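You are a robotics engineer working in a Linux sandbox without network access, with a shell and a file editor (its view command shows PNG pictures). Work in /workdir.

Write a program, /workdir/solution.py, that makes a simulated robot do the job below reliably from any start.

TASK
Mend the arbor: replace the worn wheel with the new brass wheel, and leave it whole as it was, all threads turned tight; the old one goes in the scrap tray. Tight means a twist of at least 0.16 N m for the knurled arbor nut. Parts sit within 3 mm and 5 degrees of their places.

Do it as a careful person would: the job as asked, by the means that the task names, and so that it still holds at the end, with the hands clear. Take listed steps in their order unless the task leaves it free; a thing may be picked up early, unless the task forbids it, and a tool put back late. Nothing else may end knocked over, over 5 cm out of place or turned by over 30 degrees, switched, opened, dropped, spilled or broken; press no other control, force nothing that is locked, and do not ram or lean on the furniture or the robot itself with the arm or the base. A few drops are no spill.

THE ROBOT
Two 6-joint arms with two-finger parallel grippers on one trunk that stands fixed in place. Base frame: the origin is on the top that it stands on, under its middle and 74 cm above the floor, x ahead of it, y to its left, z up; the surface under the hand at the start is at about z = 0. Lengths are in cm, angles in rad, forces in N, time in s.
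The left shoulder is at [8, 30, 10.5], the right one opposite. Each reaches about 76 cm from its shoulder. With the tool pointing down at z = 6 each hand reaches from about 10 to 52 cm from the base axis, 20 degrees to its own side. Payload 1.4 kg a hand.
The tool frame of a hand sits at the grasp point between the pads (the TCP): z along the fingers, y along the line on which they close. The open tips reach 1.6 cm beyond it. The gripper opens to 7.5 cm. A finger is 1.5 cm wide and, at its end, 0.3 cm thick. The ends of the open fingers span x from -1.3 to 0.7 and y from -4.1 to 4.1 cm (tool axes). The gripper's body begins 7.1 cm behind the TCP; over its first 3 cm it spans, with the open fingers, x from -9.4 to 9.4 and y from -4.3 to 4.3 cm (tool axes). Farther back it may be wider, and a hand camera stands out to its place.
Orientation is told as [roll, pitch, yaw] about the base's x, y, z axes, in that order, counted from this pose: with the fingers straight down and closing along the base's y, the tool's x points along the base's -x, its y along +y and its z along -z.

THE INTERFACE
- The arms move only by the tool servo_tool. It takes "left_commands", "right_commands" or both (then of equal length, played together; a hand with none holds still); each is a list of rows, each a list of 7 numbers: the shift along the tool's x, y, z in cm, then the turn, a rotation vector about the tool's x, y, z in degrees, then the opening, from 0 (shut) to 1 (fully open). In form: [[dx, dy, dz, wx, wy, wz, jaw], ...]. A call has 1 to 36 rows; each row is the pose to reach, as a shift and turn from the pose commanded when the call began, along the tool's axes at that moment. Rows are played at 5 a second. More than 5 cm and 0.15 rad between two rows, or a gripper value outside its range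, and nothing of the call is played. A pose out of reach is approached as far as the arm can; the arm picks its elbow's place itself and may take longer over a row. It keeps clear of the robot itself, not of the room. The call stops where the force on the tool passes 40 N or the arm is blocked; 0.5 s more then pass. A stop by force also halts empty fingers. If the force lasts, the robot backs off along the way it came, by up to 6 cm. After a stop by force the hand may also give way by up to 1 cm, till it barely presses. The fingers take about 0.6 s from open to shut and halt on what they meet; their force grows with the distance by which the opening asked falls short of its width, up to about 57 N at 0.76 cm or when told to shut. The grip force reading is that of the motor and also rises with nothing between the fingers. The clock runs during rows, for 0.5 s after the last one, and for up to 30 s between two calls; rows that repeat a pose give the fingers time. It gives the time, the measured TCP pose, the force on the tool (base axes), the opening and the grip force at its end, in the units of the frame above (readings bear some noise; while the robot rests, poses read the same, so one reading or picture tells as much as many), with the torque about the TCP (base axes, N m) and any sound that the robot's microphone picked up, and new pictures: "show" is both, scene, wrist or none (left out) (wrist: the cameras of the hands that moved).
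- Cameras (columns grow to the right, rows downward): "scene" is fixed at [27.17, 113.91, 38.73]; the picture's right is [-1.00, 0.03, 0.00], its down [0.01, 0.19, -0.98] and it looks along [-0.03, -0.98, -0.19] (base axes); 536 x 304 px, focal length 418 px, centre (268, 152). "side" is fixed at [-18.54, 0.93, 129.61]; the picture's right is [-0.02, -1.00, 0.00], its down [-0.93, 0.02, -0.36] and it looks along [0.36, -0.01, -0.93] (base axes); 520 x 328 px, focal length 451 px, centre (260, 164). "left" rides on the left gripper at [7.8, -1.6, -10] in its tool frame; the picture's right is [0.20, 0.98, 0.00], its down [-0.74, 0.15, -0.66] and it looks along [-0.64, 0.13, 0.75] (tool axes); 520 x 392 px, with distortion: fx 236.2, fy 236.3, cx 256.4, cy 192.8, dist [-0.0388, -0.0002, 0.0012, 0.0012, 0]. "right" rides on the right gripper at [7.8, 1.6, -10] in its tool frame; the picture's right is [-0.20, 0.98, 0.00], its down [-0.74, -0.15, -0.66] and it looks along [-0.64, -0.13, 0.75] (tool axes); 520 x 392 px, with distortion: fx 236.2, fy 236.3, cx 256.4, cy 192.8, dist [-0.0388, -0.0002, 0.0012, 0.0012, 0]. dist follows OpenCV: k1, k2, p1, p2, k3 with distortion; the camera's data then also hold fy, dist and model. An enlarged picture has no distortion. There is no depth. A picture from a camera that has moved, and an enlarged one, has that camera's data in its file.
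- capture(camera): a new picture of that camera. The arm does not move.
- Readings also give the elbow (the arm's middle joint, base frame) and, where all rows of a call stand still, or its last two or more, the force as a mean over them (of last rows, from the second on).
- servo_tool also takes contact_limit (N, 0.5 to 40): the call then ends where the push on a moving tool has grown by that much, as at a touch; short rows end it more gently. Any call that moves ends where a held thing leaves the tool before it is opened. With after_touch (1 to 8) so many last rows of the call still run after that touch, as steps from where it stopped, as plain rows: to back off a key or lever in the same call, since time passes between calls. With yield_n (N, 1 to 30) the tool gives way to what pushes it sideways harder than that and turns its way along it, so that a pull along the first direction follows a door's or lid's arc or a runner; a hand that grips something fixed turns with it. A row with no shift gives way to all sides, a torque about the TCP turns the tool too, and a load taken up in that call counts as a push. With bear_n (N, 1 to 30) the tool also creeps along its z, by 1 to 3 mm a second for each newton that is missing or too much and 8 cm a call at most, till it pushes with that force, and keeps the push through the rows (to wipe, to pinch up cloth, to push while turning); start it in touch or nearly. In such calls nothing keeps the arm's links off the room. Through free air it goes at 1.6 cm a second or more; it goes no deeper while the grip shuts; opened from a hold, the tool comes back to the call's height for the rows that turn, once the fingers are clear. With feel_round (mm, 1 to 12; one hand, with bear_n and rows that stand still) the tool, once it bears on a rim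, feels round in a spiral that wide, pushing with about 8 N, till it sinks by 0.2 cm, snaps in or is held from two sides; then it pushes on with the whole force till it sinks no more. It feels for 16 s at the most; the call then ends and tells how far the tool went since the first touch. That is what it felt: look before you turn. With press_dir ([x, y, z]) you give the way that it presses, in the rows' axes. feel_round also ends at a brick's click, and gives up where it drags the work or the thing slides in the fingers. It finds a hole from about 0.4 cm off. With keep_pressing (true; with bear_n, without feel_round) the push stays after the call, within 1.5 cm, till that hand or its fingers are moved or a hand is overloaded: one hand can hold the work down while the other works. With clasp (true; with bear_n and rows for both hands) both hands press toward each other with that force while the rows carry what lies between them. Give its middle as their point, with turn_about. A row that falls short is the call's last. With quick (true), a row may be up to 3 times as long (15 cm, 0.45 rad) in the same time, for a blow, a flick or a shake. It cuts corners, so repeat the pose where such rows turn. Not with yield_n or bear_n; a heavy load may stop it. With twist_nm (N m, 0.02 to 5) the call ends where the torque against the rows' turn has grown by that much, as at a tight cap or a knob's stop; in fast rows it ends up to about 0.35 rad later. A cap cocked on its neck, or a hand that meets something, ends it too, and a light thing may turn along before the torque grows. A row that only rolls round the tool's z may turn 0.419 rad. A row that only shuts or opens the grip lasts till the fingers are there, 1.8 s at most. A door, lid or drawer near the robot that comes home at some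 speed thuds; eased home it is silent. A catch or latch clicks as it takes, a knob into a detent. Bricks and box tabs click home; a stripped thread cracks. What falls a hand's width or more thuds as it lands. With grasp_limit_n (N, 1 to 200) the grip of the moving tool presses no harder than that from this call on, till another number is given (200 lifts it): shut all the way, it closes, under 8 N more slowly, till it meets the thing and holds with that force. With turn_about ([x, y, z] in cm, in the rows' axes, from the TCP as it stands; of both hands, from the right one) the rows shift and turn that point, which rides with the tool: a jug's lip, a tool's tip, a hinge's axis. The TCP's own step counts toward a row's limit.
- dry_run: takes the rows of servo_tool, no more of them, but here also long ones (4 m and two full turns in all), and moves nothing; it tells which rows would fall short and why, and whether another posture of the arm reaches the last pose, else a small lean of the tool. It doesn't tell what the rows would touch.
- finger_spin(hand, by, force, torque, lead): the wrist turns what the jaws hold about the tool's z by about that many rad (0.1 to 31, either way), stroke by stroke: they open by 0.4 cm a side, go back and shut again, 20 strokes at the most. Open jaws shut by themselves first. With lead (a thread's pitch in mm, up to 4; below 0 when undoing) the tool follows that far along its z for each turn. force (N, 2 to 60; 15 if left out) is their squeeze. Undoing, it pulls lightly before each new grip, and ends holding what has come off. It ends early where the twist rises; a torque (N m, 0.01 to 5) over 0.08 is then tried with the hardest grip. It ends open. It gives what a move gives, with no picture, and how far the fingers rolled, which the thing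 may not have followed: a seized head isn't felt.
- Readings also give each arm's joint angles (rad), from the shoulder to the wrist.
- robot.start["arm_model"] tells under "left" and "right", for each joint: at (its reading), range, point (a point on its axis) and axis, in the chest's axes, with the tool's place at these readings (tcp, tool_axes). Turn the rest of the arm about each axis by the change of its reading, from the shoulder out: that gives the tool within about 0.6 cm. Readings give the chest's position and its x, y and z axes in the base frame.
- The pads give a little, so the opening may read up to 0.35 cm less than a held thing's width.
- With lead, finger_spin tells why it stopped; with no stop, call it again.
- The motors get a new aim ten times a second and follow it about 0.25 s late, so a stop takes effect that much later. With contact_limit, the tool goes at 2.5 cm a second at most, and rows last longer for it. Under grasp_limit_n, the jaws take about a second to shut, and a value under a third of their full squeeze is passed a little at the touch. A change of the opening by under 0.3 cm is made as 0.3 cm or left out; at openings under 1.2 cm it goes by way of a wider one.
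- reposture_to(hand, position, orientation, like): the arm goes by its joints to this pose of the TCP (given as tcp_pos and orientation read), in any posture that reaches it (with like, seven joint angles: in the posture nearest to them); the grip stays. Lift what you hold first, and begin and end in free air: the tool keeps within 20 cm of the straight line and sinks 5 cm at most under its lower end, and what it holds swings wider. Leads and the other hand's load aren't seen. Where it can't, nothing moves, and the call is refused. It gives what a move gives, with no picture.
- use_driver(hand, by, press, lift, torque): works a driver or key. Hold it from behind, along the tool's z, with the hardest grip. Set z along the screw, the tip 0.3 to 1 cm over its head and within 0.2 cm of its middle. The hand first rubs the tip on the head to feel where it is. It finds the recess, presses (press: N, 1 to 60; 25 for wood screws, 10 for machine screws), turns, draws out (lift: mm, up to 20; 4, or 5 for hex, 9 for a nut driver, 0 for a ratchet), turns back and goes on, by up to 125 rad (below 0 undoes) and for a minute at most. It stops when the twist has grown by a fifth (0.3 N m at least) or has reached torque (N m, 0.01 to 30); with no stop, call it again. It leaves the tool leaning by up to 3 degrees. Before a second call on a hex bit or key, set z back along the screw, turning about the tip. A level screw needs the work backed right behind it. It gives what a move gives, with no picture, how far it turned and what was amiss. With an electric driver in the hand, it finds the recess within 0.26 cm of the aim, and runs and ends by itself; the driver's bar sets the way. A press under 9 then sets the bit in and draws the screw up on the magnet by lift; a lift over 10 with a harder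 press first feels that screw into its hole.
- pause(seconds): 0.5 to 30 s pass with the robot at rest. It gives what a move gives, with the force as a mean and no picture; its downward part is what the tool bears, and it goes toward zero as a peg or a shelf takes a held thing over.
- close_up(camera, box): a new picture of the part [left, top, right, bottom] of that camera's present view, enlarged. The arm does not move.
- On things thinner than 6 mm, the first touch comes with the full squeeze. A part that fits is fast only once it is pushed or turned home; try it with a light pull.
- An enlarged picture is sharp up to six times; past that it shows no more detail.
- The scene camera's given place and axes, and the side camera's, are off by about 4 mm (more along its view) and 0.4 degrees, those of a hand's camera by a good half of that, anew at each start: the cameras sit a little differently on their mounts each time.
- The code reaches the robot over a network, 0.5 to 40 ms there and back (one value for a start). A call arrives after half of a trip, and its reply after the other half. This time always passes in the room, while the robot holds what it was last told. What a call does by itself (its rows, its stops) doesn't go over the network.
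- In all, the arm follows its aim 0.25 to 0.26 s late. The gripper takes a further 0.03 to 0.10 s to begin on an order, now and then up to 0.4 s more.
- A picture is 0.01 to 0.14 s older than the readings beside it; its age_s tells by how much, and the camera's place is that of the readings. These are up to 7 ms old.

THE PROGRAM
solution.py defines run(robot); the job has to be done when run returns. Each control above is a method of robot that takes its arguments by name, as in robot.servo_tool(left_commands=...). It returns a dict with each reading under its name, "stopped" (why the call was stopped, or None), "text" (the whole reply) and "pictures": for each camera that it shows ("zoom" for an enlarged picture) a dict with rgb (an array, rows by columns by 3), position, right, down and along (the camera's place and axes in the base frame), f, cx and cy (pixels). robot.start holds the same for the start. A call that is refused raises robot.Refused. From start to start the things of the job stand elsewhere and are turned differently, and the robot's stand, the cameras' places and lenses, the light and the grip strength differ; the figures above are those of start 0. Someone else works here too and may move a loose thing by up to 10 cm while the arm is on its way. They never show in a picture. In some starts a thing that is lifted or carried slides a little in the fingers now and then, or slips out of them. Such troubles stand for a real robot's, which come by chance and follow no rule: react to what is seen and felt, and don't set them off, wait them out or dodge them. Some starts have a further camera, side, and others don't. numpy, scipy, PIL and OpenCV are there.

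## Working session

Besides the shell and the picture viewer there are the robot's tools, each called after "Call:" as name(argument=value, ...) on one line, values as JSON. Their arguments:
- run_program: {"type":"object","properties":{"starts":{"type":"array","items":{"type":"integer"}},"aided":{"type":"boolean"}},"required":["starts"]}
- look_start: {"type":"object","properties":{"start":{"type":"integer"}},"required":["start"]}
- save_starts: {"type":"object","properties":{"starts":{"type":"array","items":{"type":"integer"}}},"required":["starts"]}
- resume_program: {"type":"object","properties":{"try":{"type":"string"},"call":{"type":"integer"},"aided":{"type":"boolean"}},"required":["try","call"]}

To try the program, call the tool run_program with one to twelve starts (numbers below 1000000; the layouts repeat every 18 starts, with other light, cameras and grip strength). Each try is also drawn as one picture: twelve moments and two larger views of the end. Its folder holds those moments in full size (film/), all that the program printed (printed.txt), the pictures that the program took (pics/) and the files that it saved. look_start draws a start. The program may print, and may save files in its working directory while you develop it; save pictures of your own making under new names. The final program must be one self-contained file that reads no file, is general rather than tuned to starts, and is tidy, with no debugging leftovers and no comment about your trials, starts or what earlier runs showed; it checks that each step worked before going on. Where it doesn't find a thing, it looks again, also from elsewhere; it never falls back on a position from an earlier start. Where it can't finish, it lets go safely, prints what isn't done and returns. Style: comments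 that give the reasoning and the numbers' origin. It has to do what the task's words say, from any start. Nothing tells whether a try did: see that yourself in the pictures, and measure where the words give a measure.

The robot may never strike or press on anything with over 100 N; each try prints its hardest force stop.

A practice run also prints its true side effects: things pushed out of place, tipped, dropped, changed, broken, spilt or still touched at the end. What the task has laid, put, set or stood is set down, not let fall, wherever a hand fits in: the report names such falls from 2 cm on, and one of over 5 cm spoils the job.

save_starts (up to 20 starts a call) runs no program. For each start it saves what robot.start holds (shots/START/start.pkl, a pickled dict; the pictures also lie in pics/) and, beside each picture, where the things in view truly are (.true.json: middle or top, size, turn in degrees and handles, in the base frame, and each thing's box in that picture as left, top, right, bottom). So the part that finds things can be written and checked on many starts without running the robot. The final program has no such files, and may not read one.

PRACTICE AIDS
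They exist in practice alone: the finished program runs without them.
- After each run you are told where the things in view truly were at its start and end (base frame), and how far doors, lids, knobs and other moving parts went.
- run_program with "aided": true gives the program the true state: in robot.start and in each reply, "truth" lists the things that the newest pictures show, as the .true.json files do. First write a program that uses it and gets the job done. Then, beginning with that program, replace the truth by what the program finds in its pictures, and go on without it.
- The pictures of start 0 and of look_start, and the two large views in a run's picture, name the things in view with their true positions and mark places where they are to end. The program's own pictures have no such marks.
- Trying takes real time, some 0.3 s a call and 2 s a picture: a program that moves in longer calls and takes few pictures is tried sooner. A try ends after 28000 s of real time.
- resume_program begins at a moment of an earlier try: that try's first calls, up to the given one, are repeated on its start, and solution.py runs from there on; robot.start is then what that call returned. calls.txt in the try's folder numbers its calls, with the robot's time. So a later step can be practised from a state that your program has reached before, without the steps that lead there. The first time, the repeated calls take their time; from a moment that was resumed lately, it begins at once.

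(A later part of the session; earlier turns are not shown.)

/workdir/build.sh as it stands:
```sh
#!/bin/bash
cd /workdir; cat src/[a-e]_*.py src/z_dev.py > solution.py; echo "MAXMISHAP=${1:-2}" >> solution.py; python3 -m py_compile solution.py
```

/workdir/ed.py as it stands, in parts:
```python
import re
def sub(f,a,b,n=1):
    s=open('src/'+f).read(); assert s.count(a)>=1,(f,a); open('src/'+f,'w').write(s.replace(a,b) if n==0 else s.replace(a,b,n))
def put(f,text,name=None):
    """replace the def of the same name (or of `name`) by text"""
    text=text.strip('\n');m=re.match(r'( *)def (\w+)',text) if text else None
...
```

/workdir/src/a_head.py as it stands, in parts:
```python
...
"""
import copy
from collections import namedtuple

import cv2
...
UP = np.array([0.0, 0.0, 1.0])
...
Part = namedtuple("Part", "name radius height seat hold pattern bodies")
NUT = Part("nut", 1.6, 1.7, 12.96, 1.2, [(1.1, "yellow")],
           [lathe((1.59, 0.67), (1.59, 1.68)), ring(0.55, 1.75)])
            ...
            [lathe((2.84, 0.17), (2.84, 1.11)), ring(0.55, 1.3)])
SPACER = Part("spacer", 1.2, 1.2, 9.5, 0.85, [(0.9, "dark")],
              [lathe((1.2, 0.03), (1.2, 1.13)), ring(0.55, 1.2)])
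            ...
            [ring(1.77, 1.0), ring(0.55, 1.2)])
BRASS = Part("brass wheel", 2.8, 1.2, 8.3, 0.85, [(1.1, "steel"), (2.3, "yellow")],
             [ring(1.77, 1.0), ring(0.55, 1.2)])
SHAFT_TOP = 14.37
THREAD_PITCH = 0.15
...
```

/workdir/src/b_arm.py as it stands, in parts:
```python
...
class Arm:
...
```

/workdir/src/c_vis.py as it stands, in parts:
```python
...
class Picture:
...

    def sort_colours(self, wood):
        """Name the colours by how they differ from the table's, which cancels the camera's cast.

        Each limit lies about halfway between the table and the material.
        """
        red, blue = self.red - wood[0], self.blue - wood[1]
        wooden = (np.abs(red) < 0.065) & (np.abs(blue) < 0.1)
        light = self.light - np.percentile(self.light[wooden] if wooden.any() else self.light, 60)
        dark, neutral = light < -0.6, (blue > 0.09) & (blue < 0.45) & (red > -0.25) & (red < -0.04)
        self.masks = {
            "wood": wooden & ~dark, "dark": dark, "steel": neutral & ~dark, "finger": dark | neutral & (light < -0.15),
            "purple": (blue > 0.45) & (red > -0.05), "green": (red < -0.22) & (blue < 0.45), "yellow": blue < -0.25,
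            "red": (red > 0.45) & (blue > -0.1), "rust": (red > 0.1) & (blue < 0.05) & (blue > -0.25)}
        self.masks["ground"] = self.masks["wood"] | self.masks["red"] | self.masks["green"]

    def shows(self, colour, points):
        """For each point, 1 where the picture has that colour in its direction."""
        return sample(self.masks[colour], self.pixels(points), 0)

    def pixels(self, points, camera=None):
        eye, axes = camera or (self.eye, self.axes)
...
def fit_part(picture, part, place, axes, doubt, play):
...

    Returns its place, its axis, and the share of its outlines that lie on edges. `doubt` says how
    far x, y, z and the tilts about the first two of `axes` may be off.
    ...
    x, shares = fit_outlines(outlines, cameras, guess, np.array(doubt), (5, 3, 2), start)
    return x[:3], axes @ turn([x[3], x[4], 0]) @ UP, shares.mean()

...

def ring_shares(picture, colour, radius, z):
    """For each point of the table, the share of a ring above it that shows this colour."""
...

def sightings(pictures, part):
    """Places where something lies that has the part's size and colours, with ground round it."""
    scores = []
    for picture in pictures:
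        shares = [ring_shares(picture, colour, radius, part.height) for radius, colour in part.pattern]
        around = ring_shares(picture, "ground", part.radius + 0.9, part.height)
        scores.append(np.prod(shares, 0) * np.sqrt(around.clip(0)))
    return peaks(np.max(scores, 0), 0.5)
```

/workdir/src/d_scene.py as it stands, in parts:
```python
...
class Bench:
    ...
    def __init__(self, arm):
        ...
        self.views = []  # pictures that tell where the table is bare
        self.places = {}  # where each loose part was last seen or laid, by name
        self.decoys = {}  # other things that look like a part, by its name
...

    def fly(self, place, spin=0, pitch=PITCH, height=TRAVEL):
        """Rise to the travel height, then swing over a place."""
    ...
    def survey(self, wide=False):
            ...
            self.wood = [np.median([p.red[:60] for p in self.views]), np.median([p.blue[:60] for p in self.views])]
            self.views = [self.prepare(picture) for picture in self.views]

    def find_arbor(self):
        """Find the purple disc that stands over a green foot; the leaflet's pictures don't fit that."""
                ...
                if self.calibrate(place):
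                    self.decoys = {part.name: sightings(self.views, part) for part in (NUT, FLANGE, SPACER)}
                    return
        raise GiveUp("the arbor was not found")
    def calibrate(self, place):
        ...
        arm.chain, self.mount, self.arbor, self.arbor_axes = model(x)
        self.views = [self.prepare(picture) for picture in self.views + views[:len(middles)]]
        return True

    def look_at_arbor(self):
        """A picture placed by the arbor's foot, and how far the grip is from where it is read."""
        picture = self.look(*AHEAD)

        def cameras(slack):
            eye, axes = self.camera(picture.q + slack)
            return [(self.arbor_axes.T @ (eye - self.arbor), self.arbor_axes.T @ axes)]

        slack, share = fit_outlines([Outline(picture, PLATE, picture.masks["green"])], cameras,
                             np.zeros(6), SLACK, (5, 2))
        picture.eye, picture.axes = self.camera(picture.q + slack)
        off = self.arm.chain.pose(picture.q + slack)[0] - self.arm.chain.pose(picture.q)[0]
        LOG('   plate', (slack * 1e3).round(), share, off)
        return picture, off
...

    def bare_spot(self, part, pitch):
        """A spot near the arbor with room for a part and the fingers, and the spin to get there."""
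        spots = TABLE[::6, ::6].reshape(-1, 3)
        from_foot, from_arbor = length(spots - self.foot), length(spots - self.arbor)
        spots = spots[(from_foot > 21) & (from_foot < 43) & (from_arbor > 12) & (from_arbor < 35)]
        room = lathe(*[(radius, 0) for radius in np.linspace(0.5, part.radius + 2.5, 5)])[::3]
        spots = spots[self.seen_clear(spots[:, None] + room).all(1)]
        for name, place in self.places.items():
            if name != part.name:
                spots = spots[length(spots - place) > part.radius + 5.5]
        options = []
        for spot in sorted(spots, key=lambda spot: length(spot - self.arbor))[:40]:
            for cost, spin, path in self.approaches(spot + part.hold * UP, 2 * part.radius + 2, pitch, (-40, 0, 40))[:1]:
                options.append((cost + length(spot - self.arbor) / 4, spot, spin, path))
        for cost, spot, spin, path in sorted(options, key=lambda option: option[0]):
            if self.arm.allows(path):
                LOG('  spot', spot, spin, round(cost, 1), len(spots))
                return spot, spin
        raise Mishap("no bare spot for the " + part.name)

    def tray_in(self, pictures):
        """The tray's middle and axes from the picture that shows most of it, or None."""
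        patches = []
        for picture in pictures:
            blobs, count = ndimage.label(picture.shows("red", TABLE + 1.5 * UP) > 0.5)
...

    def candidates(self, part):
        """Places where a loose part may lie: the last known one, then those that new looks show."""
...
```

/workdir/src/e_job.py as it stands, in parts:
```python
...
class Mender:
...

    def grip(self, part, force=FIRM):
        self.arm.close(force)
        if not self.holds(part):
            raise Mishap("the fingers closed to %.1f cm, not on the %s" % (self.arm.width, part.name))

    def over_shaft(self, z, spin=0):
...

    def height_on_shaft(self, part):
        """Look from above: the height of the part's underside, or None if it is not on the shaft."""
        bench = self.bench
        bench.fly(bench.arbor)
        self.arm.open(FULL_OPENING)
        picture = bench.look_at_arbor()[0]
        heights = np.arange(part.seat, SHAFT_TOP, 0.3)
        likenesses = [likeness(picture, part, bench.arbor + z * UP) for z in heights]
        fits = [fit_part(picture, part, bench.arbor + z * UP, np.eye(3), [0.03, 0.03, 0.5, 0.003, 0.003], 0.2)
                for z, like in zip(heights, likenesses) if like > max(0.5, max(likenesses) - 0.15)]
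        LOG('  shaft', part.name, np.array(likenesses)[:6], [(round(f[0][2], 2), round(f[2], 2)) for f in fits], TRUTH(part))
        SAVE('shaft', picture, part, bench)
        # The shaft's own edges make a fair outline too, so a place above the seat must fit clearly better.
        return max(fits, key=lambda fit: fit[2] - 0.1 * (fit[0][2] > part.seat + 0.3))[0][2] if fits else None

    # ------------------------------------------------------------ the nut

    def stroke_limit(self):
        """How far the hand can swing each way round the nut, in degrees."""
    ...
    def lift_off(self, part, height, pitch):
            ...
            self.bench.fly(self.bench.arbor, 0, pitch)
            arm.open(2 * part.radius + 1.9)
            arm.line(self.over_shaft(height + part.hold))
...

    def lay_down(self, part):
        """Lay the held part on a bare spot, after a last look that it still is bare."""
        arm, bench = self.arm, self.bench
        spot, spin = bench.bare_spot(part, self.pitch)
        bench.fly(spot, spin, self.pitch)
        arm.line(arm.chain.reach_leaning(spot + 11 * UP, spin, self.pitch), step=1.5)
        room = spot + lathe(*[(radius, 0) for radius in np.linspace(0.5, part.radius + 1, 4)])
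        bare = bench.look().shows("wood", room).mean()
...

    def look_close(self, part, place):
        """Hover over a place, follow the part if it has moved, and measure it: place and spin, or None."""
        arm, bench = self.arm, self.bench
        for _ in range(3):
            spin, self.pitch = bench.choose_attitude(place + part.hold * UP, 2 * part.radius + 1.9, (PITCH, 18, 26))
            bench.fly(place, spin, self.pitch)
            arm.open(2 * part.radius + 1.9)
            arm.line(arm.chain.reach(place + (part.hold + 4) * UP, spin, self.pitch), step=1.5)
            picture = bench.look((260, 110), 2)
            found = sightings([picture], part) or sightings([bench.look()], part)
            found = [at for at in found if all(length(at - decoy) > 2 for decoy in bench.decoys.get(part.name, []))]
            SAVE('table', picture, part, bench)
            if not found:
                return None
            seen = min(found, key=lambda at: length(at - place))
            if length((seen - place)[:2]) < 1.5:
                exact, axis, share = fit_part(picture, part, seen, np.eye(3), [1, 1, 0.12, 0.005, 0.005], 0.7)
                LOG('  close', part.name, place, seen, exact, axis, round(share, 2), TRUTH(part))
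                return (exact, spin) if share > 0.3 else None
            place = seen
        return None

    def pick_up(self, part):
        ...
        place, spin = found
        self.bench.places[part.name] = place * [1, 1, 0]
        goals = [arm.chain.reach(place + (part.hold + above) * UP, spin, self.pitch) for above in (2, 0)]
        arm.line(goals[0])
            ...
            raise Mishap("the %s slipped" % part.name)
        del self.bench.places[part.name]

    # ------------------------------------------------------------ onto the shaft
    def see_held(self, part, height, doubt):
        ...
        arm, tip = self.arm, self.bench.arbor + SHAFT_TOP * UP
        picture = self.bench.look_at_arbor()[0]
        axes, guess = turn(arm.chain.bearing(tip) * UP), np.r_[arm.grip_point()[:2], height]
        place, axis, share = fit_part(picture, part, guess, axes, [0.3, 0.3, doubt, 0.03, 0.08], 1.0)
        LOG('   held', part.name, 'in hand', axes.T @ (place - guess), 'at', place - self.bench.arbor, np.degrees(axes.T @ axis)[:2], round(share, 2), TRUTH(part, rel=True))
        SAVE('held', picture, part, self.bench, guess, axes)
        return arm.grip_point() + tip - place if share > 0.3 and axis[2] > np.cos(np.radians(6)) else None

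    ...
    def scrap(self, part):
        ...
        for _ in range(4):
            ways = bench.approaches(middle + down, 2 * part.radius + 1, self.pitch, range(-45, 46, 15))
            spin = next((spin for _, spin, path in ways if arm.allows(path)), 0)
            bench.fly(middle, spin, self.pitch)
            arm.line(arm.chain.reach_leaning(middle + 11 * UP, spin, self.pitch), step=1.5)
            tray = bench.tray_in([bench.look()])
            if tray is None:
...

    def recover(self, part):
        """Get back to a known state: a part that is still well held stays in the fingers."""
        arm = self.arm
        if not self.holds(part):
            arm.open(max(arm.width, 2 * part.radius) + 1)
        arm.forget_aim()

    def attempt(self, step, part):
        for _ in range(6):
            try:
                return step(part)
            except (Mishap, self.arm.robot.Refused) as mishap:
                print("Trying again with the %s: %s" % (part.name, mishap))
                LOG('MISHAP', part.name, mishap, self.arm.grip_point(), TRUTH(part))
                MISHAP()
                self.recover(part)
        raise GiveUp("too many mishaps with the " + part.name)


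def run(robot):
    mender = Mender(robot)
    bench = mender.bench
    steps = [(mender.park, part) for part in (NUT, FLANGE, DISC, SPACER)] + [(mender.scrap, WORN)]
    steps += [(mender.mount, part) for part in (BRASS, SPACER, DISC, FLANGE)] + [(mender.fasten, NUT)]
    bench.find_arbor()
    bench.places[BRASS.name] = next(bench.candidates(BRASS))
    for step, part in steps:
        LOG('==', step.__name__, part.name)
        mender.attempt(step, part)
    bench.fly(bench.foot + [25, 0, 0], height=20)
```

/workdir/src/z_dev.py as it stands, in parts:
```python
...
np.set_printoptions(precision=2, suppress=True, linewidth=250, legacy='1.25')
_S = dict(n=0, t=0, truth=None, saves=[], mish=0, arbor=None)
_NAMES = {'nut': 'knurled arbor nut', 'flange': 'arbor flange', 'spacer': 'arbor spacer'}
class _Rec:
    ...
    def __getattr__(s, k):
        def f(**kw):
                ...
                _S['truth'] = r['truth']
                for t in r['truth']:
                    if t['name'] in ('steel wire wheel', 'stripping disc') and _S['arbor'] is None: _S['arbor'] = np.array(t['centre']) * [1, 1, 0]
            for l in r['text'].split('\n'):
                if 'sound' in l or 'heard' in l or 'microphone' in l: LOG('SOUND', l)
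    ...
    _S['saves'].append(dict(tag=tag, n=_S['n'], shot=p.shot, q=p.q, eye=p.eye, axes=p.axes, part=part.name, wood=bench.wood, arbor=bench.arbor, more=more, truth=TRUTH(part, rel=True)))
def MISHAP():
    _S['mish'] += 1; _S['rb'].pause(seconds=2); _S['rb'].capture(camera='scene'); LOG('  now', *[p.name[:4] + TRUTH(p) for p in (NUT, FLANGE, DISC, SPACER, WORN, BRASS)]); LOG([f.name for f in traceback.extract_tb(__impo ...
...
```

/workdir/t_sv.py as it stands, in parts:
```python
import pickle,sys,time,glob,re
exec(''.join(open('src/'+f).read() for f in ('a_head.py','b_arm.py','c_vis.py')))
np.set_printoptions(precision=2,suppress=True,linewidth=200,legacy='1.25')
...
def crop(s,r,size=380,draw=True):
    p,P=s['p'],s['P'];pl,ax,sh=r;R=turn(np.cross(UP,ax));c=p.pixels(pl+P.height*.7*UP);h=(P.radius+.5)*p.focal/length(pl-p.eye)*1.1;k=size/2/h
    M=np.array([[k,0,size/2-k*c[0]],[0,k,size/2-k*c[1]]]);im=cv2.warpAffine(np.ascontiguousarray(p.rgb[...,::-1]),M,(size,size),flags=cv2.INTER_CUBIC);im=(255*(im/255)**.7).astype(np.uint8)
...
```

View /workdir/view/m.png

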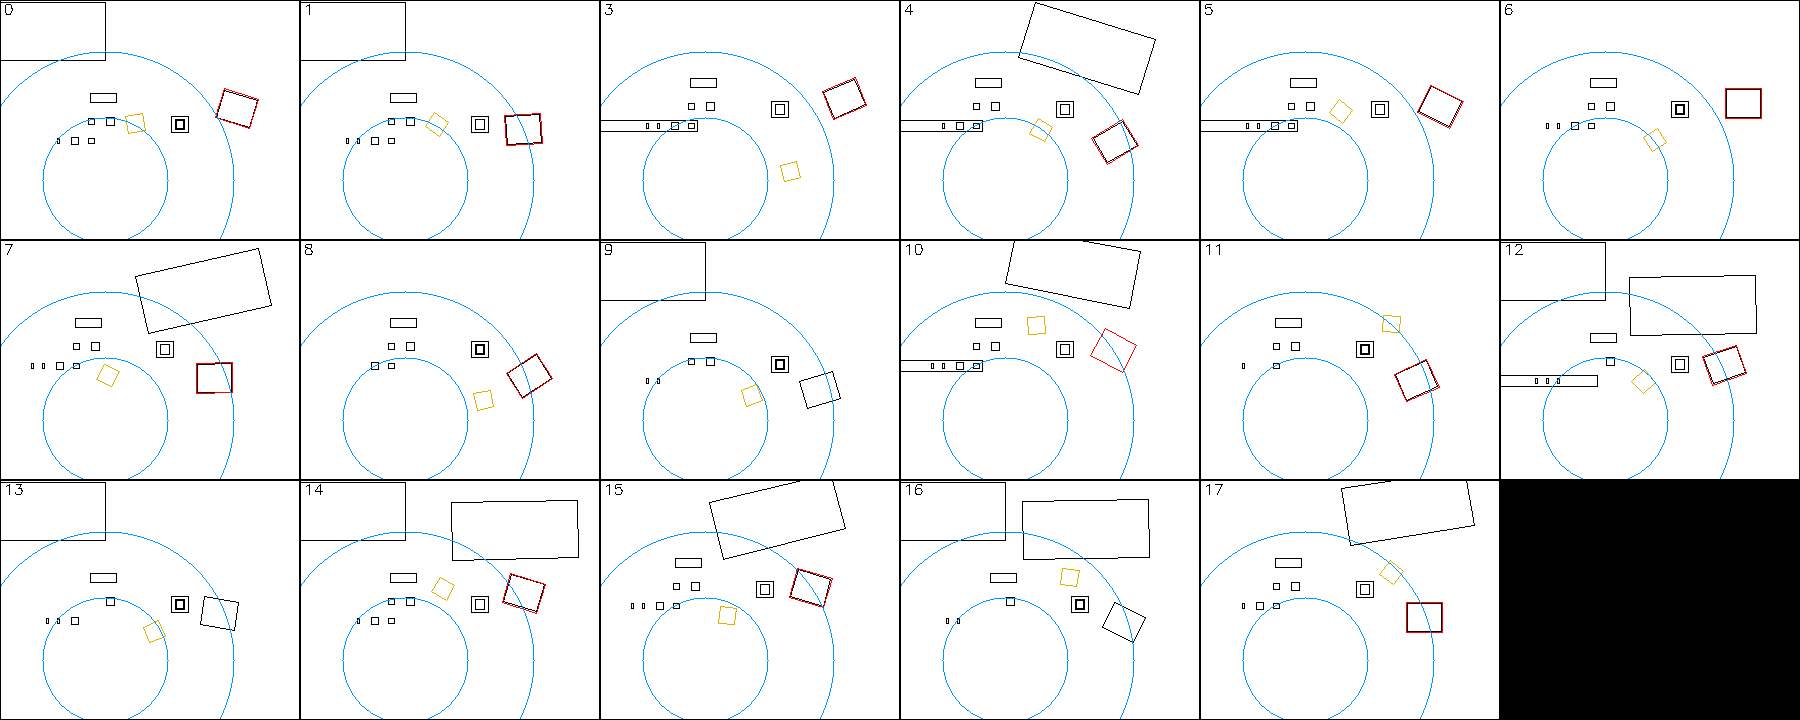

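```bash
cd /workdir && cp -r src old/src_c3 && python3 - <<'EOF'
from ed import *
sub('a_head.py','[(1.1, "yellow")]','[(1.1, "brass")]')
sub('a_head.py','[(0.9, "dark")]','[(0.9, "black")]')
sub('a_head.py','(2.3, "yellow")]','(2.3, "brass")]')
sub('a_head.py','SHAFT_TOP = 14.37','PARTS = [NUT, FLANGE, DISC, SPACER, WORN, BRASS]\nSHAFT_TOP = 14.37')
put('c_vis.py','''
    def sort_colours(self, wood):
        """Name the colours by how they differ from the table's, which cancels the camera's cast.

        Each limit lies about halfway between the table and the material. Against the light, metal
        glares white and black turns a bluish grey.
        """
        red, blue = self.red - wood[0], self.blue - wood[1]
        wooden = (np.abs(red) < 0.065) & (np.abs(blue) < 0.1)
        light = self.light - np.percentile(self.light[wooden] if wooden.any() else self.light, 60)
        dark, glare, yellow = light < -0.6, light > 0.55, blue < -0.25
        grey = (blue > 0.09) & (blue < 0.45) & (red > -0.25) & (red < -0.04)
        self.masks = {
            "wood": wooden & ~dark, "dark": dark, "yellow": yellow, "brass": yellow | glare,
            "steel": grey & ~dark | glare, "finger": dark | grey & (light < -0.15),
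            "black": (light < -0.5) & (red < -0.03) | grey & (blue > 0.215) & (light < 0.2),
            "purple": (blue > 0.45) & (red > -0.05), "green": (red < -0.22) & (blue < 0.45),
            "red": (red > 0.45) & (blue > -0.1), "rust": (red > 0.1) & (blue < 0.05) & (blue > -0.25)}
        self.masks["ground"] = self.masks["wood"] | self.masks["red"] | self.masks["green"]
''')
sub('c_vis.py','and the share of its outlines that lie on edges','and the share of each outline that lies on edges')
sub('c_vis.py','@ UP, shares.mean()','@ UP, shares')
EOF
sed -i 's/pl,ax,sh=r;/pl,ax,sh=r;sh=np.mean(sh);/' t_sv.py
cat > t_cf.py <<'EOF'
from t_sv import *
import collections
R=collections.defaultdict(list);Q=collections.defaultdict(list)
for r in sorted(sum([glob.glob('runs/%s_*'%x) for x in sys.argv[1:]],[])):
  for s in saves(r):
    if r.endswith('019_start3') and s['n']>200 or r.endswith('017_start6') and s['n']==151: continue
    if s['tag']=='shaft': R[s['part']].append([likeness(s['p'],P,s['arbor']+P.seat*UP) for P in PARTS.values()])
    if s['tag'] in('table','tray'):
        f=sightings([s['p']],s['P'])
        if f:
            a=fit_part(s['p'],s['P'],f[0],np.eye(3),[1,1,.12,.005,.005],.7);b=fit_part(s['p'],s['P'],f[0],np.eye(3),[1,1,1,.2,.2],.7)
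            Q[s['part']].append([*a[2],a[0][2],*b[2],b[0][2],np.degrees(np.arccos(b[1][2]))])
        else: print('none',r,s['n'],s['part'])
for k,v in R.items(): v=np.array(v);print('%-15s'%k,len(v),v.min(0),v.max(0))
for k,v in Q.items(): v=np.array(v);print('%-15s'%k,len(v),v.min(0),np.median(v,0),v.max(0))
print(np.array(Q['nut']))
EOF
python3 t_cf.py 017 019
```

```text
none runs/019_start17 355 nut
none runs/019_start7 298 stripping disc
nut             26 [1.   0.08 0.04 0.01 0.   0.07] [1.   0.12 0.2  0.05 0.16 0.11]
flange          27 [0.04 0.96 0.03 0.01 0.   0.02] [0.11 1.   0.19 0.04 0.   0.14]
stripping disc  27 [0.03 0.13 0.83 0.01 0.   0.  ] [0.12 0.16 0.85 0.07 0.   0.  ]
spacer          26 [0.04 0.13 0.   0.62 0.   0.  ] [0.21 0.46 0.   0.82 0.5  0.1 ]
worn wheel      13 [0.04 0.13 0.   0.   0.73 0.  ] [0.24 0.39 0.   0.   0.88 0.  ]
brass wheel     13 [0.03 0.13 0.   0.02 0.   0.82] [0.06 0.37 0.   0.08 0.   0.88]
worn wheel      13 [0.57 0.94 0.12 0.92 0.5  0.3  2.25] [0.63 1.   0.2  0.94 0.71 0.4  2.8 ] [0.7  1.   0.28 0.98 0.83 0.49 3.6 ]
brass wheel     13 [ 0.74  0.09 -0.02  0.75  0.04 -0.36  0.32] [ 0.93  0.23  0.06  0.91  0.43 -0.07  1.65] [0.96 0.52 0.15 0.96 0.59 0.2  3.96]
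spacer          15 [ 0.92  0.09  0.02  0.92  0.33 -0.01  2.33] [0.95 0.33 0.1  0.95 0.52 0.1  2.9 ] [1.   0.68 0.19 1.   0.74 0.2  4.34]
stripping disc  13 [ 0.85  0.52 -0.11  0.84  0.57 -0.17  0.41] [ 0.91  0.67  0.05  0.93  0.83 -0.01  1.09] [0.95 0.91 0.16 0.96 1.   0.1  1.61]
flange          14 [ 0.86  0.43 -0.14  0.84  0.5  -0.42  0.21] [ 0.93  0.53 -0.09  0.95  0.6  -0.13  1.  ] [0.98 0.83 0.05 0.99 0.79 0.04 2.69]
nut             19 [ 0.43  0.38 -0.13  0.46  0.36 -0.2   1.1 ] [ 0.99  0.65  0.01  0.99  0.88 -0.05  2.25] [1.   0.91 0.17 1.   1.   0.4  6.2 ]
[[ 1.    0.65  0.02  1.    0.96 -0.04  1.93]
 [ 1.    0.65  0.1   0.99  0.74  0.04  2.18]
 [ 0.95  0.72 -0.04  0.9   0.96 -0.15  2.45]
 [ 0.99  0.62  0.04  1.    0.96 -0.02  1.87]
 [ 0.92  0.88 -0.13  0.96  0.88 -0.2   3.15]
 [ 1.    0.7  -0.03  1.    0.7  -0.06  2.25]
 [ 1.    0.79  0.02  1.    0.88 -0.05  2.74]
 [ 0.88  0.43  0.04  0.87  0.48 -0.04  1.7 ]
 [ 0.89  0.39 -0.    0.88  0.43 -0.1   2.35]
 [ 0.52  0.43  0.02  0.46  0.36  0.2   6.04]
 [ 0.55  0.38  0.01  0.51  0.4   0.09  3.08]
 [ 0.43  0.48  0.17  0.52  0.52  0.4   6.2 ]
 [ 0.47  0.5  -0.01  0.53  0.42 -0.04  2.32]
 [ 0.49  0.52 -0.11  0.47  0.48 -0.2   1.1 ]
 [ 1.    0.83 -0.01  1.    0.96 -0.06  1.71]
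 [ 0.99  0.87 -0.02  0.99  1.   -0.07  1.44]
 [ 0.99  0.91  0.02  0.99  1.   -0.05  2.02]
 [ 1.    0.7   0.    0.99  0.96 -0.07  2.46]
 [ 1.    0.7   0.03  1.    1.   -0.03  1.77]]
```

```bash
cd /workdir && python3 - <<'EOF'
from ed import *
sub('c_vis.py','(light < -0.5) & (red < -0.03)','(light < -0.5) & (red < 0.02)')
put('c_vis.py','''
def sightings(pictures, part):
    """Places where something lies that has the part's size and colours, with ground round it.

    What stands high seems to lie elsewhere in each picture, where the others show bare table.
    """
    scores, bare = [], []
    for picture in pictures:
        shares = [ring_shares(picture, colour, radius, part.height) for radius, colour in part.pattern]
        around = ring_shares(picture, "ground", part.radius + 0.9, part.height)
        scores.append(np.prod(shares, 0) * np.sqrt(around.clip(0)))
        bare.append(ring_shares(picture, "wood", part.pattern[0][0], part.height) > 0.9)
    return peaks(np.max(scores, 0) * (np.sum(bare, 0) < 2), 0.5)
''')
sub('c_vis.py','''def ring_shares(''','''def on_map(values, points):
    """What a map of the table holds under these points."""
    return sample(values, (points - TABLE[0, 0])[..., 1::-1] / CELL, -10)


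def room_in(area):
    """For each point of the table, how far it lies inside this area; below 0 outside."""
    return CELL * (ndimage.distance_transform_edt(area) - ndimage.distance_transform_edt(~area))


def ring_shares(''')

sub('d_scene.py','''        self.places = {}''','''        self.room = None  # a map of how far each point of the table is from things that stand on it
        self.places = {}''')
sub('d_scene.py','''    def fly(self''','''    def look_at(self, point, radius):
        """A picture enlarged so as to show `radius` cm round a point."""
        shot = self.arm.robot.start["pictures"]["left"]
        eye, axes = self.camera(self.arm.q)
        seen = (point - eye) @ axes
        return self.look([shot["cx"], shot["cy"]] + shot["f"] * seen[:2] / seen[2],
                         np.clip(shot["cy"] / shot["f"] * seen[2] / radius, 1, 6))

    def fly(self''')
sub('d_scene.py','''            self.views = [self.prepare(picture) for picture in self.views]

''','''        self.map_table(self.views)

    def map_table(self, views):
        """Note where the table is bare. The tray's floor counts too, but not its 3 mm walls."""
        self.views = [self.prepare(picture) for picture in views]
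        wood, red = (np.any([ndimage.binary_opening(picture.shows(colour, TABLE) > 0.5, iterations=3)
                             for picture in views], 0) for colour in ("wood", "red"))
        self.room = room_in(wood | red & (room_in(wood) < -0.6))

''')
sub('d_scene.py','''        self.views = [self.prepare(picture) for picture in self.views + views[:len(middles)]]''','''        self.map_table(self.views + views[:len(middles)])''')
sub('d_scene.py','''for part in (NUT, FLANGE, SPACER)}
''','''for part in PARTS}
                    for sighting in self.decoys.pop(BRASS.name)[:1]:
                        self.places[BRASS.name] = sighting
''')
put('d_scene.py','''
    def look_at_arbor(self):
        """A picture in which the arbor's foot has taken the backlash out of the camera's place."""
        picture = self.look(*AHEAD)

        def cameras(slack):
            eye, axes = self.camera(picture.q + slack)
            return [(self.arbor_axes.T @ (eye - self.arbor), self.arbor_axes.T @ axes)]

        slack = fit_outlines([Outline(picture, PLATE, picture.masks["green"])], cameras, np.zeros(6), SLACK, (5, 2))[0]
        picture.eye, picture.axes = self.camera(picture.q + slack)
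        return picture
''')
put('d_scene.py','''
    def crowding(self, q, part):
        """A cost for the hand, open for this part, being near things; infinite if it grazes the arbor."""
        tcp, tool = self.arm.chain.pose(q)
        points = tcp + hand_points(2 * part.radius + CLEARANCE) @ tool.T
        z = points[:, 2]
        # The wheels stand out 2.8 cm and the foot's block 3.6; 2 cm more of room costs nothing.
        to_arbor = np.maximum(length(points[:, :2] - self.arbor[:2]) - np.where(z < 5, 3.6, 2.8), z - SHAFT_TOP).min()
        # What covers much table, like the leaflet, leans back by a third of its height. Small things
        # may stand 8 cm tall, wherever no picture saw past them.
        to_things = on_map(self.room, points) + np.where((z > 8.5) | self.seen_clear(points), z / 3, 0)
        for other in PARTS:
            if other is not part and other.name in self.places:
                to_other = np.maximum(length(points[:, :2] - self.places[other.name][:2]) - other.radius, z - other.height)
                to_things = np.minimum(to_things, to_other)
        return np.inf if to_arbor < 0.3 else 4 * max(0, 2 - to_arbor) ** 2 + 4 * max(0, 1 - to_things.min())
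''')
put('d_scene.py','''
    def approaches(self, part, place, pitches, spins=range(-105, 106, 15)):
        """The ways down to a part at this place, best first, as (cost, spin, pitch, joint angles on the way)."""
        chain, ways, point = self.arm.chain, [], place + part.hold * UP
        for spin, pitch in itertools.product(spins, pitches):
            low, near = chain.reach(point, spin, pitch), chain.reach(point + 4 * UP, spin, pitch)
            if low is None or near is None:
                continue
            high = chain.reach_leaning(np.r_[point[:2], TRAVEL], spin, pitch)
            if high is not None:
                path = [high, (high + near) / 2, near, low]
                cost = sum(self.crowding(q, part) for q in path) + abs(spin) / 90 + abs(pitch - PITCH) / 2
                ways.append((cost, spin, pitch, path))
        return sorted((way for way in ways if way[0] < np.inf), key=lambda way: way[0])
''')
put('d_scene.py','''
    def choose_attitude(self, part, place, pitches):
        """The best spin and pitch at which the hand gets to a part at this place."""
        for cost, spin, pitch, path in self.approaches(part, place, pitches):
            if self.arm.allows(path):
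                LOG('  attitude', place, spin, pitch, round(cost, 1))
                return spin, pitch
        raise Mishap("the hand finds no way to %s" % np.round(place, 1))
''')
put('d_scene.py','''
    def bare_spot(self, part, pitch):
        """A spot with room for a part and the fingers, and the spin to get there.

        Handiest are spots near the arbor, on the robot's side of it, and well inside the arm's reach.
        """
        def bother(spot):
            return (length(spot - self.arbor) / 4 + max(0, spot[0] - self.arbor[0] + 10) / 3
                    + max(0, abs(length(spot - self.foot) - 31) - 6) / 2)

        spots = TABLE[::6, ::6][self.room[::6, ::6] > part.radius + 2.5]
        from_foot, from_arbor = length(spots - self.foot), length(spots - self.arbor)
        spots = spots[(from_foot > 21) & (from_foot < 43) & (from_arbor > 12) & self.seen_clear(spots)]
        for other in PARTS:
            if other is not part and other.name in self.places:
                spots = spots[length(spots - self.places[other.name]) > part.radius + other.radius + 3]
        options = [(cost + bother(spot), spot, spin, path) for spot in sorted(spots, key=bother)[:40]
                   for cost, spin, _, path in self.approaches(part, spot, [pitch], (-40, 0, 40))[:1]]
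        for cost, spot, spin, path in sorted(options, key=lambda option: option[0]):
            if self.arm.allows(path):
                LOG('  spot', spot, spin, round(cost, 1), len(spots))
                return spot, spin
        raise Mishap("no bare spot for the " + part.name)
''')
put('d_scene.py','''
    def new_sightings(self, pictures, part):
        """Sightings within the arm's reach that are neither known decoys nor the other parts."""
        known = self.decoys.get(part.name, []) + [place for name, place in self.places.items() if name != part.name]
        return [place for place in sightings(pictures, part)
                if 12 < length(place - self.foot) < 60 and all(length(place - other) > 1.5 for other in known)]

    def candidates(self, part):
        """Places where a loose part may lie: the last known one, then those that new looks show."""
        if part.name in self.places:
            yield self.places[part.name]
        for wide in (False, True):
            self.survey(wide)
            LOG('  sightings', part.name, self.new_sightings(self.views, part))
            yield from self.new_sightings(self.views, part)[:4]

    def measure(self, part, place):
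        """Where exactly the part lies, if that is about this place and its outline fits all round."""
        picture = self.look_at(place + part.height * UP, 6.5)
        SAVE('table', picture, part, self)
        for rough in sightings([picture], part) + [place]:
            if length((rough - place)[:2]) < 2.5:
                exact, axis, shares = fit_part(picture, part, rough, np.eye(3), [1, 1, 1, 0.2, 0.2], 0.7)
                LOG('  measure', part.name, place, rough, exact, axis, shares, round(likeness(picture, part, exact), 2), TRUTH(part))
                # The right part has edges along over 3/4 of its rim, other things along half.
                if shares[0] > 0.65 and likeness(picture, part, exact) > 0.3:
                    top = picture.pixels(exact + part.height * UP)
                    return exact if exact[2] > 0.35 else picture.on_level(top, part.height) * [1, 1, 0]
        return None

    def locate(self, part, place):
        """Measure a part at a place, or as far round it as someone may have pushed it; else None."""
        found = self.measure(part, place)
        if found is None:
            for rough in self.new_sightings([self.look()], part):
                if found is None and length(rough - place) < 13:
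                    found = self.measure(part, rough)
        return found
''','candidates')
sub('d_scene.py','AHEAD =','CLEARANCE = 1.9  # the fingers open this much wider than a part; a wheel leaves no more\nAHEAD =')
sub('a_head.py','import copy\n','import copy\nimport itertools\n')

put('e_job.py','''
    def height_on_shaft(self, part):
        """Look from above: the height of the part's underside, or None if it is not on the shaft."""
        bench = self.bench
        bench.fly(bench.arbor)
        self.arm.open(FULL_OPENING)
        picture = bench.look_at_arbor()
        SAVE('shaft', picture, part, bench)
        if any(likeness(picture, other, bench.arbor + other.seat * UP) > 0.65 for other in PARTS if other.seat < part.seat):
            return None  # it would hide at least half of what lies under it
        heights = np.arange(part.seat, SHAFT_TOP, 0.3)
        likenesses = [likeness(picture, part, bench.arbor + z * UP) for z in heights]
        fits = [fit_part(picture, part, bench.arbor + z * UP, np.eye(3), [0.03, 0.03, 0.5, 0.003, 0.003], 0.2)
                for z, like in zip(heights, likenesses) if like > max(0.45, max(likenesses) - 0.15)]
        LOG('  shaft', part.name, np.array(likenesses)[:6], [(round(f[0][2], 2), f[2]) for f in fits], TRUTH(part))
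        # The shaft's own edges make a fair outline too, so a place above the seat must fit clearly better.
        return max(fits, key=lambda fit: fit[2].mean() - 0.1 * (fit[0][2] > part.seat + 0.3))[0][2] if fits else None
''')
sub('e_job.py','''    def grip(self''','''    def check_hold(self, part):
        if not self.holds(part):
            raise Mishap("the %s slipped from the fingers" % part.name)

    def grip(self''')
sub('e_job.py','''        if not self.holds(part):
            raise Mishap("the %s slipped" % part.name)
''','''        self.check_hold(part)
''',0)
sub('e_job.py','2 * part.radius + 1.9','2 * part.radius + CLEARANCE',0)
sub('e_job.py','''    def lay_down(''','''    def carry(self, part, place, spin):
        """Bring the held part over a place, high enough to see the place past it."""
        self.bench.fly(place, spin, self.pitch)
        self.check_hold(part)
        self.arm.line(self.arm.chain.reach_leaning(place + 11 * UP, spin, self.pitch), step=1.5)
        self.check_hold(part)

    def lay_down(''')
sub('e_job.py','''        bench.fly(spot, spin, self.pitch)
        arm.line(arm.chain.reach_leaning(spot + 11 * UP, spin, self.pitch), step=1.5)
''','''        self.carry(part, spot, spin)
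''')
sub('e_job.py','''        arm, bench = self.arm, self.bench
        spot, spin''','''        bench = self.bench
        spot, spin''')
put('e_job.py','''
    def look_close(self, part, place):
        """Hover over a place, follow the part if it has moved, and measure it: place and spin, or None.

        The first look is from above the tallest small thing, in case something else stands there.
        """
        arm, bench = self.arm, self.bench
        for _ in range(4):
            spin, self.pitch = bench.choose_attitude(part, place, (PITCH, 18, 26))
            bench.fly(place, spin, self.pitch)
            arm.open(2 * part.radius + CLEARANCE)
            for above in (9, 4):
                arm.line(arm.chain.reach_leaning(place + (part.hold + above) * UP, spin, self.pitch), step=1.5)
                expected, place = place, bench.locate(part, place)
                if place is None:
                    return None
                if length(place - expected) > 1.5:
                    break
            else:
                return place, spin
        return None
''')
sub('e_job.py','''        self.bench.places[part.name] = place * [1, 1, 0]
''','''        self.bench.places.pop(part.name, None)
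''')
sub('e_job.py','''        del self.bench.places[part.name]
''','')
sub('e_job.py','self.bench.look_at_arbor()[0]','self.bench.look_at_arbor()')
sub('e_job.py','place, axis, share = fit_part(picture, part, guess','place, axis, shares = fit_part(picture, part, guess')
sub('e_job.py','round(share, 2), TRUTH(part, rel','shares, TRUTH(part, rel')
sub('e_job.py','if share > 0.3 and','if shares.mean() > 0.3 and')
sub('e_job.py','''            ways = bench.approaches(middle + down, 2 * part.radius + 1, self.pitch, range(-45, 46, 15))
            spin = next((spin for _, spin, path in ways if arm.allows(path)), 0)
            bench.fly(middle, spin, self.pitch)
            arm.line(arm.chain.reach_leaning(middle + 11 * UP, spin, self.pitch), step=1.5)
''','''            ways = bench.approaches(part, middle + TRAY_FLOOR * UP, [self.pitch], range(-60, 61, 15))
            spin = next((spin for _, spin, _, path in ways if arm.allows(path)), 0)
            LOG('  tray ways', [(round(w[0], 1), w[1]) for w in ways], spin, self.pitch)
            self.carry(part, middle, spin)
''')
put('e_job.py','''
    def recover(self, part):
        """Get back to a known state. A part stays in the fingers if it is well held and off the shaft."""
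        arm, arbor = self.arm, self.bench.arbor
        underside = arm.grip_point() - part.hold * UP
        on_shaft = arbor is not None and length((underside - arbor)[:2]) < 2 and underside[2] < SHAFT_TOP - 0.3
        if on_shaft or not self.holds(part):
            arm.open(2 * part.radius + CLEARANCE)
        arm.forget_aim()
''')
put('e_job.py','''
    def attempt(self, step, part):
        """Do a step, beginning it again after each mishap."""
        for count in range(7):
            try:
                if count:
                    self.recover(part)
                return step(part)
            except (Mishap, self.arm.robot.Refused) as mishap:
                print("Mishap: %s" % mishap)
                LOG('MISHAP', part.name, mishap, self.arm.grip_point(), TRUTH(part))
                MISHAP()
        raise GiveUp("too many mishaps")
''')
sub('e_job.py','''    def recover(''','''    def withdraw(self, part):
        """Lay down what is still held, and take the hand clear of the work."""
        if self.holds(part):
            self.lay_down(part)
        self.bench.fly(self.bench.foot + [25, 0, 0], height=20)

    def recover(''')
put('e_job.py','''
def run(robot):
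    mender = Mender(robot)
    steps = [("find the arbor with its", lambda part: mender.bench.find_arbor(), NUT)]
    steps += [("take off the", mender.park, part) for part in (NUT, FLANGE, DISC, SPACER)]
    steps += [("scrap the", mender.scrap, WORN)]
    steps += [("put on the", mender.mount, part) for part in (BRASS, SPACER, DISC, FLANGE)]
    steps += [("screw on and tighten the", mender.fasten, NUT)]
    for done, (_, step, part) in enumerate(steps):
        LOG('==', steps[done][0], part.name, DUMP(mender))
        try:
            mender.attempt(step, part)
        except GiveUp as reason:
            print("Stopped, as %s. Not done: %s." % (reason, ", ".join("%s %s" % (s[0], s[2].name) for s in steps[done:])))
            break
    else:
        print("The arbor is mended and the worn wheel is in the scrap tray.")
    try:
        mender.attempt(mender.recover, part)
        mender.attempt(mender.withdraw, part)
    except GiveUp:
        print("The hand could not be taken clear.")
''')
sub('e_job.py','GiveUp("too many mishaps")','GiveUp("there were too many mishaps")')
sub('z_dev.py','def MISHAP():','''def DUMP(m):
    b = m.bench
    if b.arbor is not None and 'dump' not in _S:
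        _S['dump'] = 1; st = m.arm.robot.start
        pickle.dump(dict(start={k: v for k, v in st.items()}, chain=m.arm.chain.__dict__, views=[(p.shot, p.q) for p in b.views], bench={k: getattr(b, k) for k in ('mount', 'wood', 'arbor', 'arbor_axes', 'places', 'decoys')}, things=_S['all']), open('bench.pkl', 'wb'))
        return b.places, b.decoys
    return ''
def MISHAP():''')
sub('z_dev.py',"arbor=None)","arbor=None, all={})")
sub('z_dev.py',"""                for t in r['truth']:
""","""                for t in r['truth']:
                    _S['all'][t['name'], round(t.get('centre', [0, 0])[1])] = t
""")
EOF
python3 t_cf.py 017 019 | sed -n 3,8p; ./build.sh 4
```

```text
nut             26 [1.   0.08 0.04 0.01 0.   0.07] [1.   0.12 0.2  0.06 0.16 0.11]
flange          27 [0.04 0.96 0.03 0.01 0.   0.02] [0.11 1.   0.19 0.04 0.   0.14]
stripping disc  27 [0.03 0.13 0.83 0.01 0.   0.  ] [0.12 0.16 0.85 0.11 0.   0.  ]
spacer          26 [0.04 0.13 0.   0.74 0.   0.  ] [0.21 0.46 0.   0.87 0.5  0.1 ]
worn wheel      13 [0.04 0.13 0.   0.   0.73 0.  ] [0.24 0.39 0.   0.   0.88 0.  ]
brass wheel     13 [0.03 0.13 0.   0.02 0.   0.82] [0.06 0.37 0.   0.1  0.   0.88]
```

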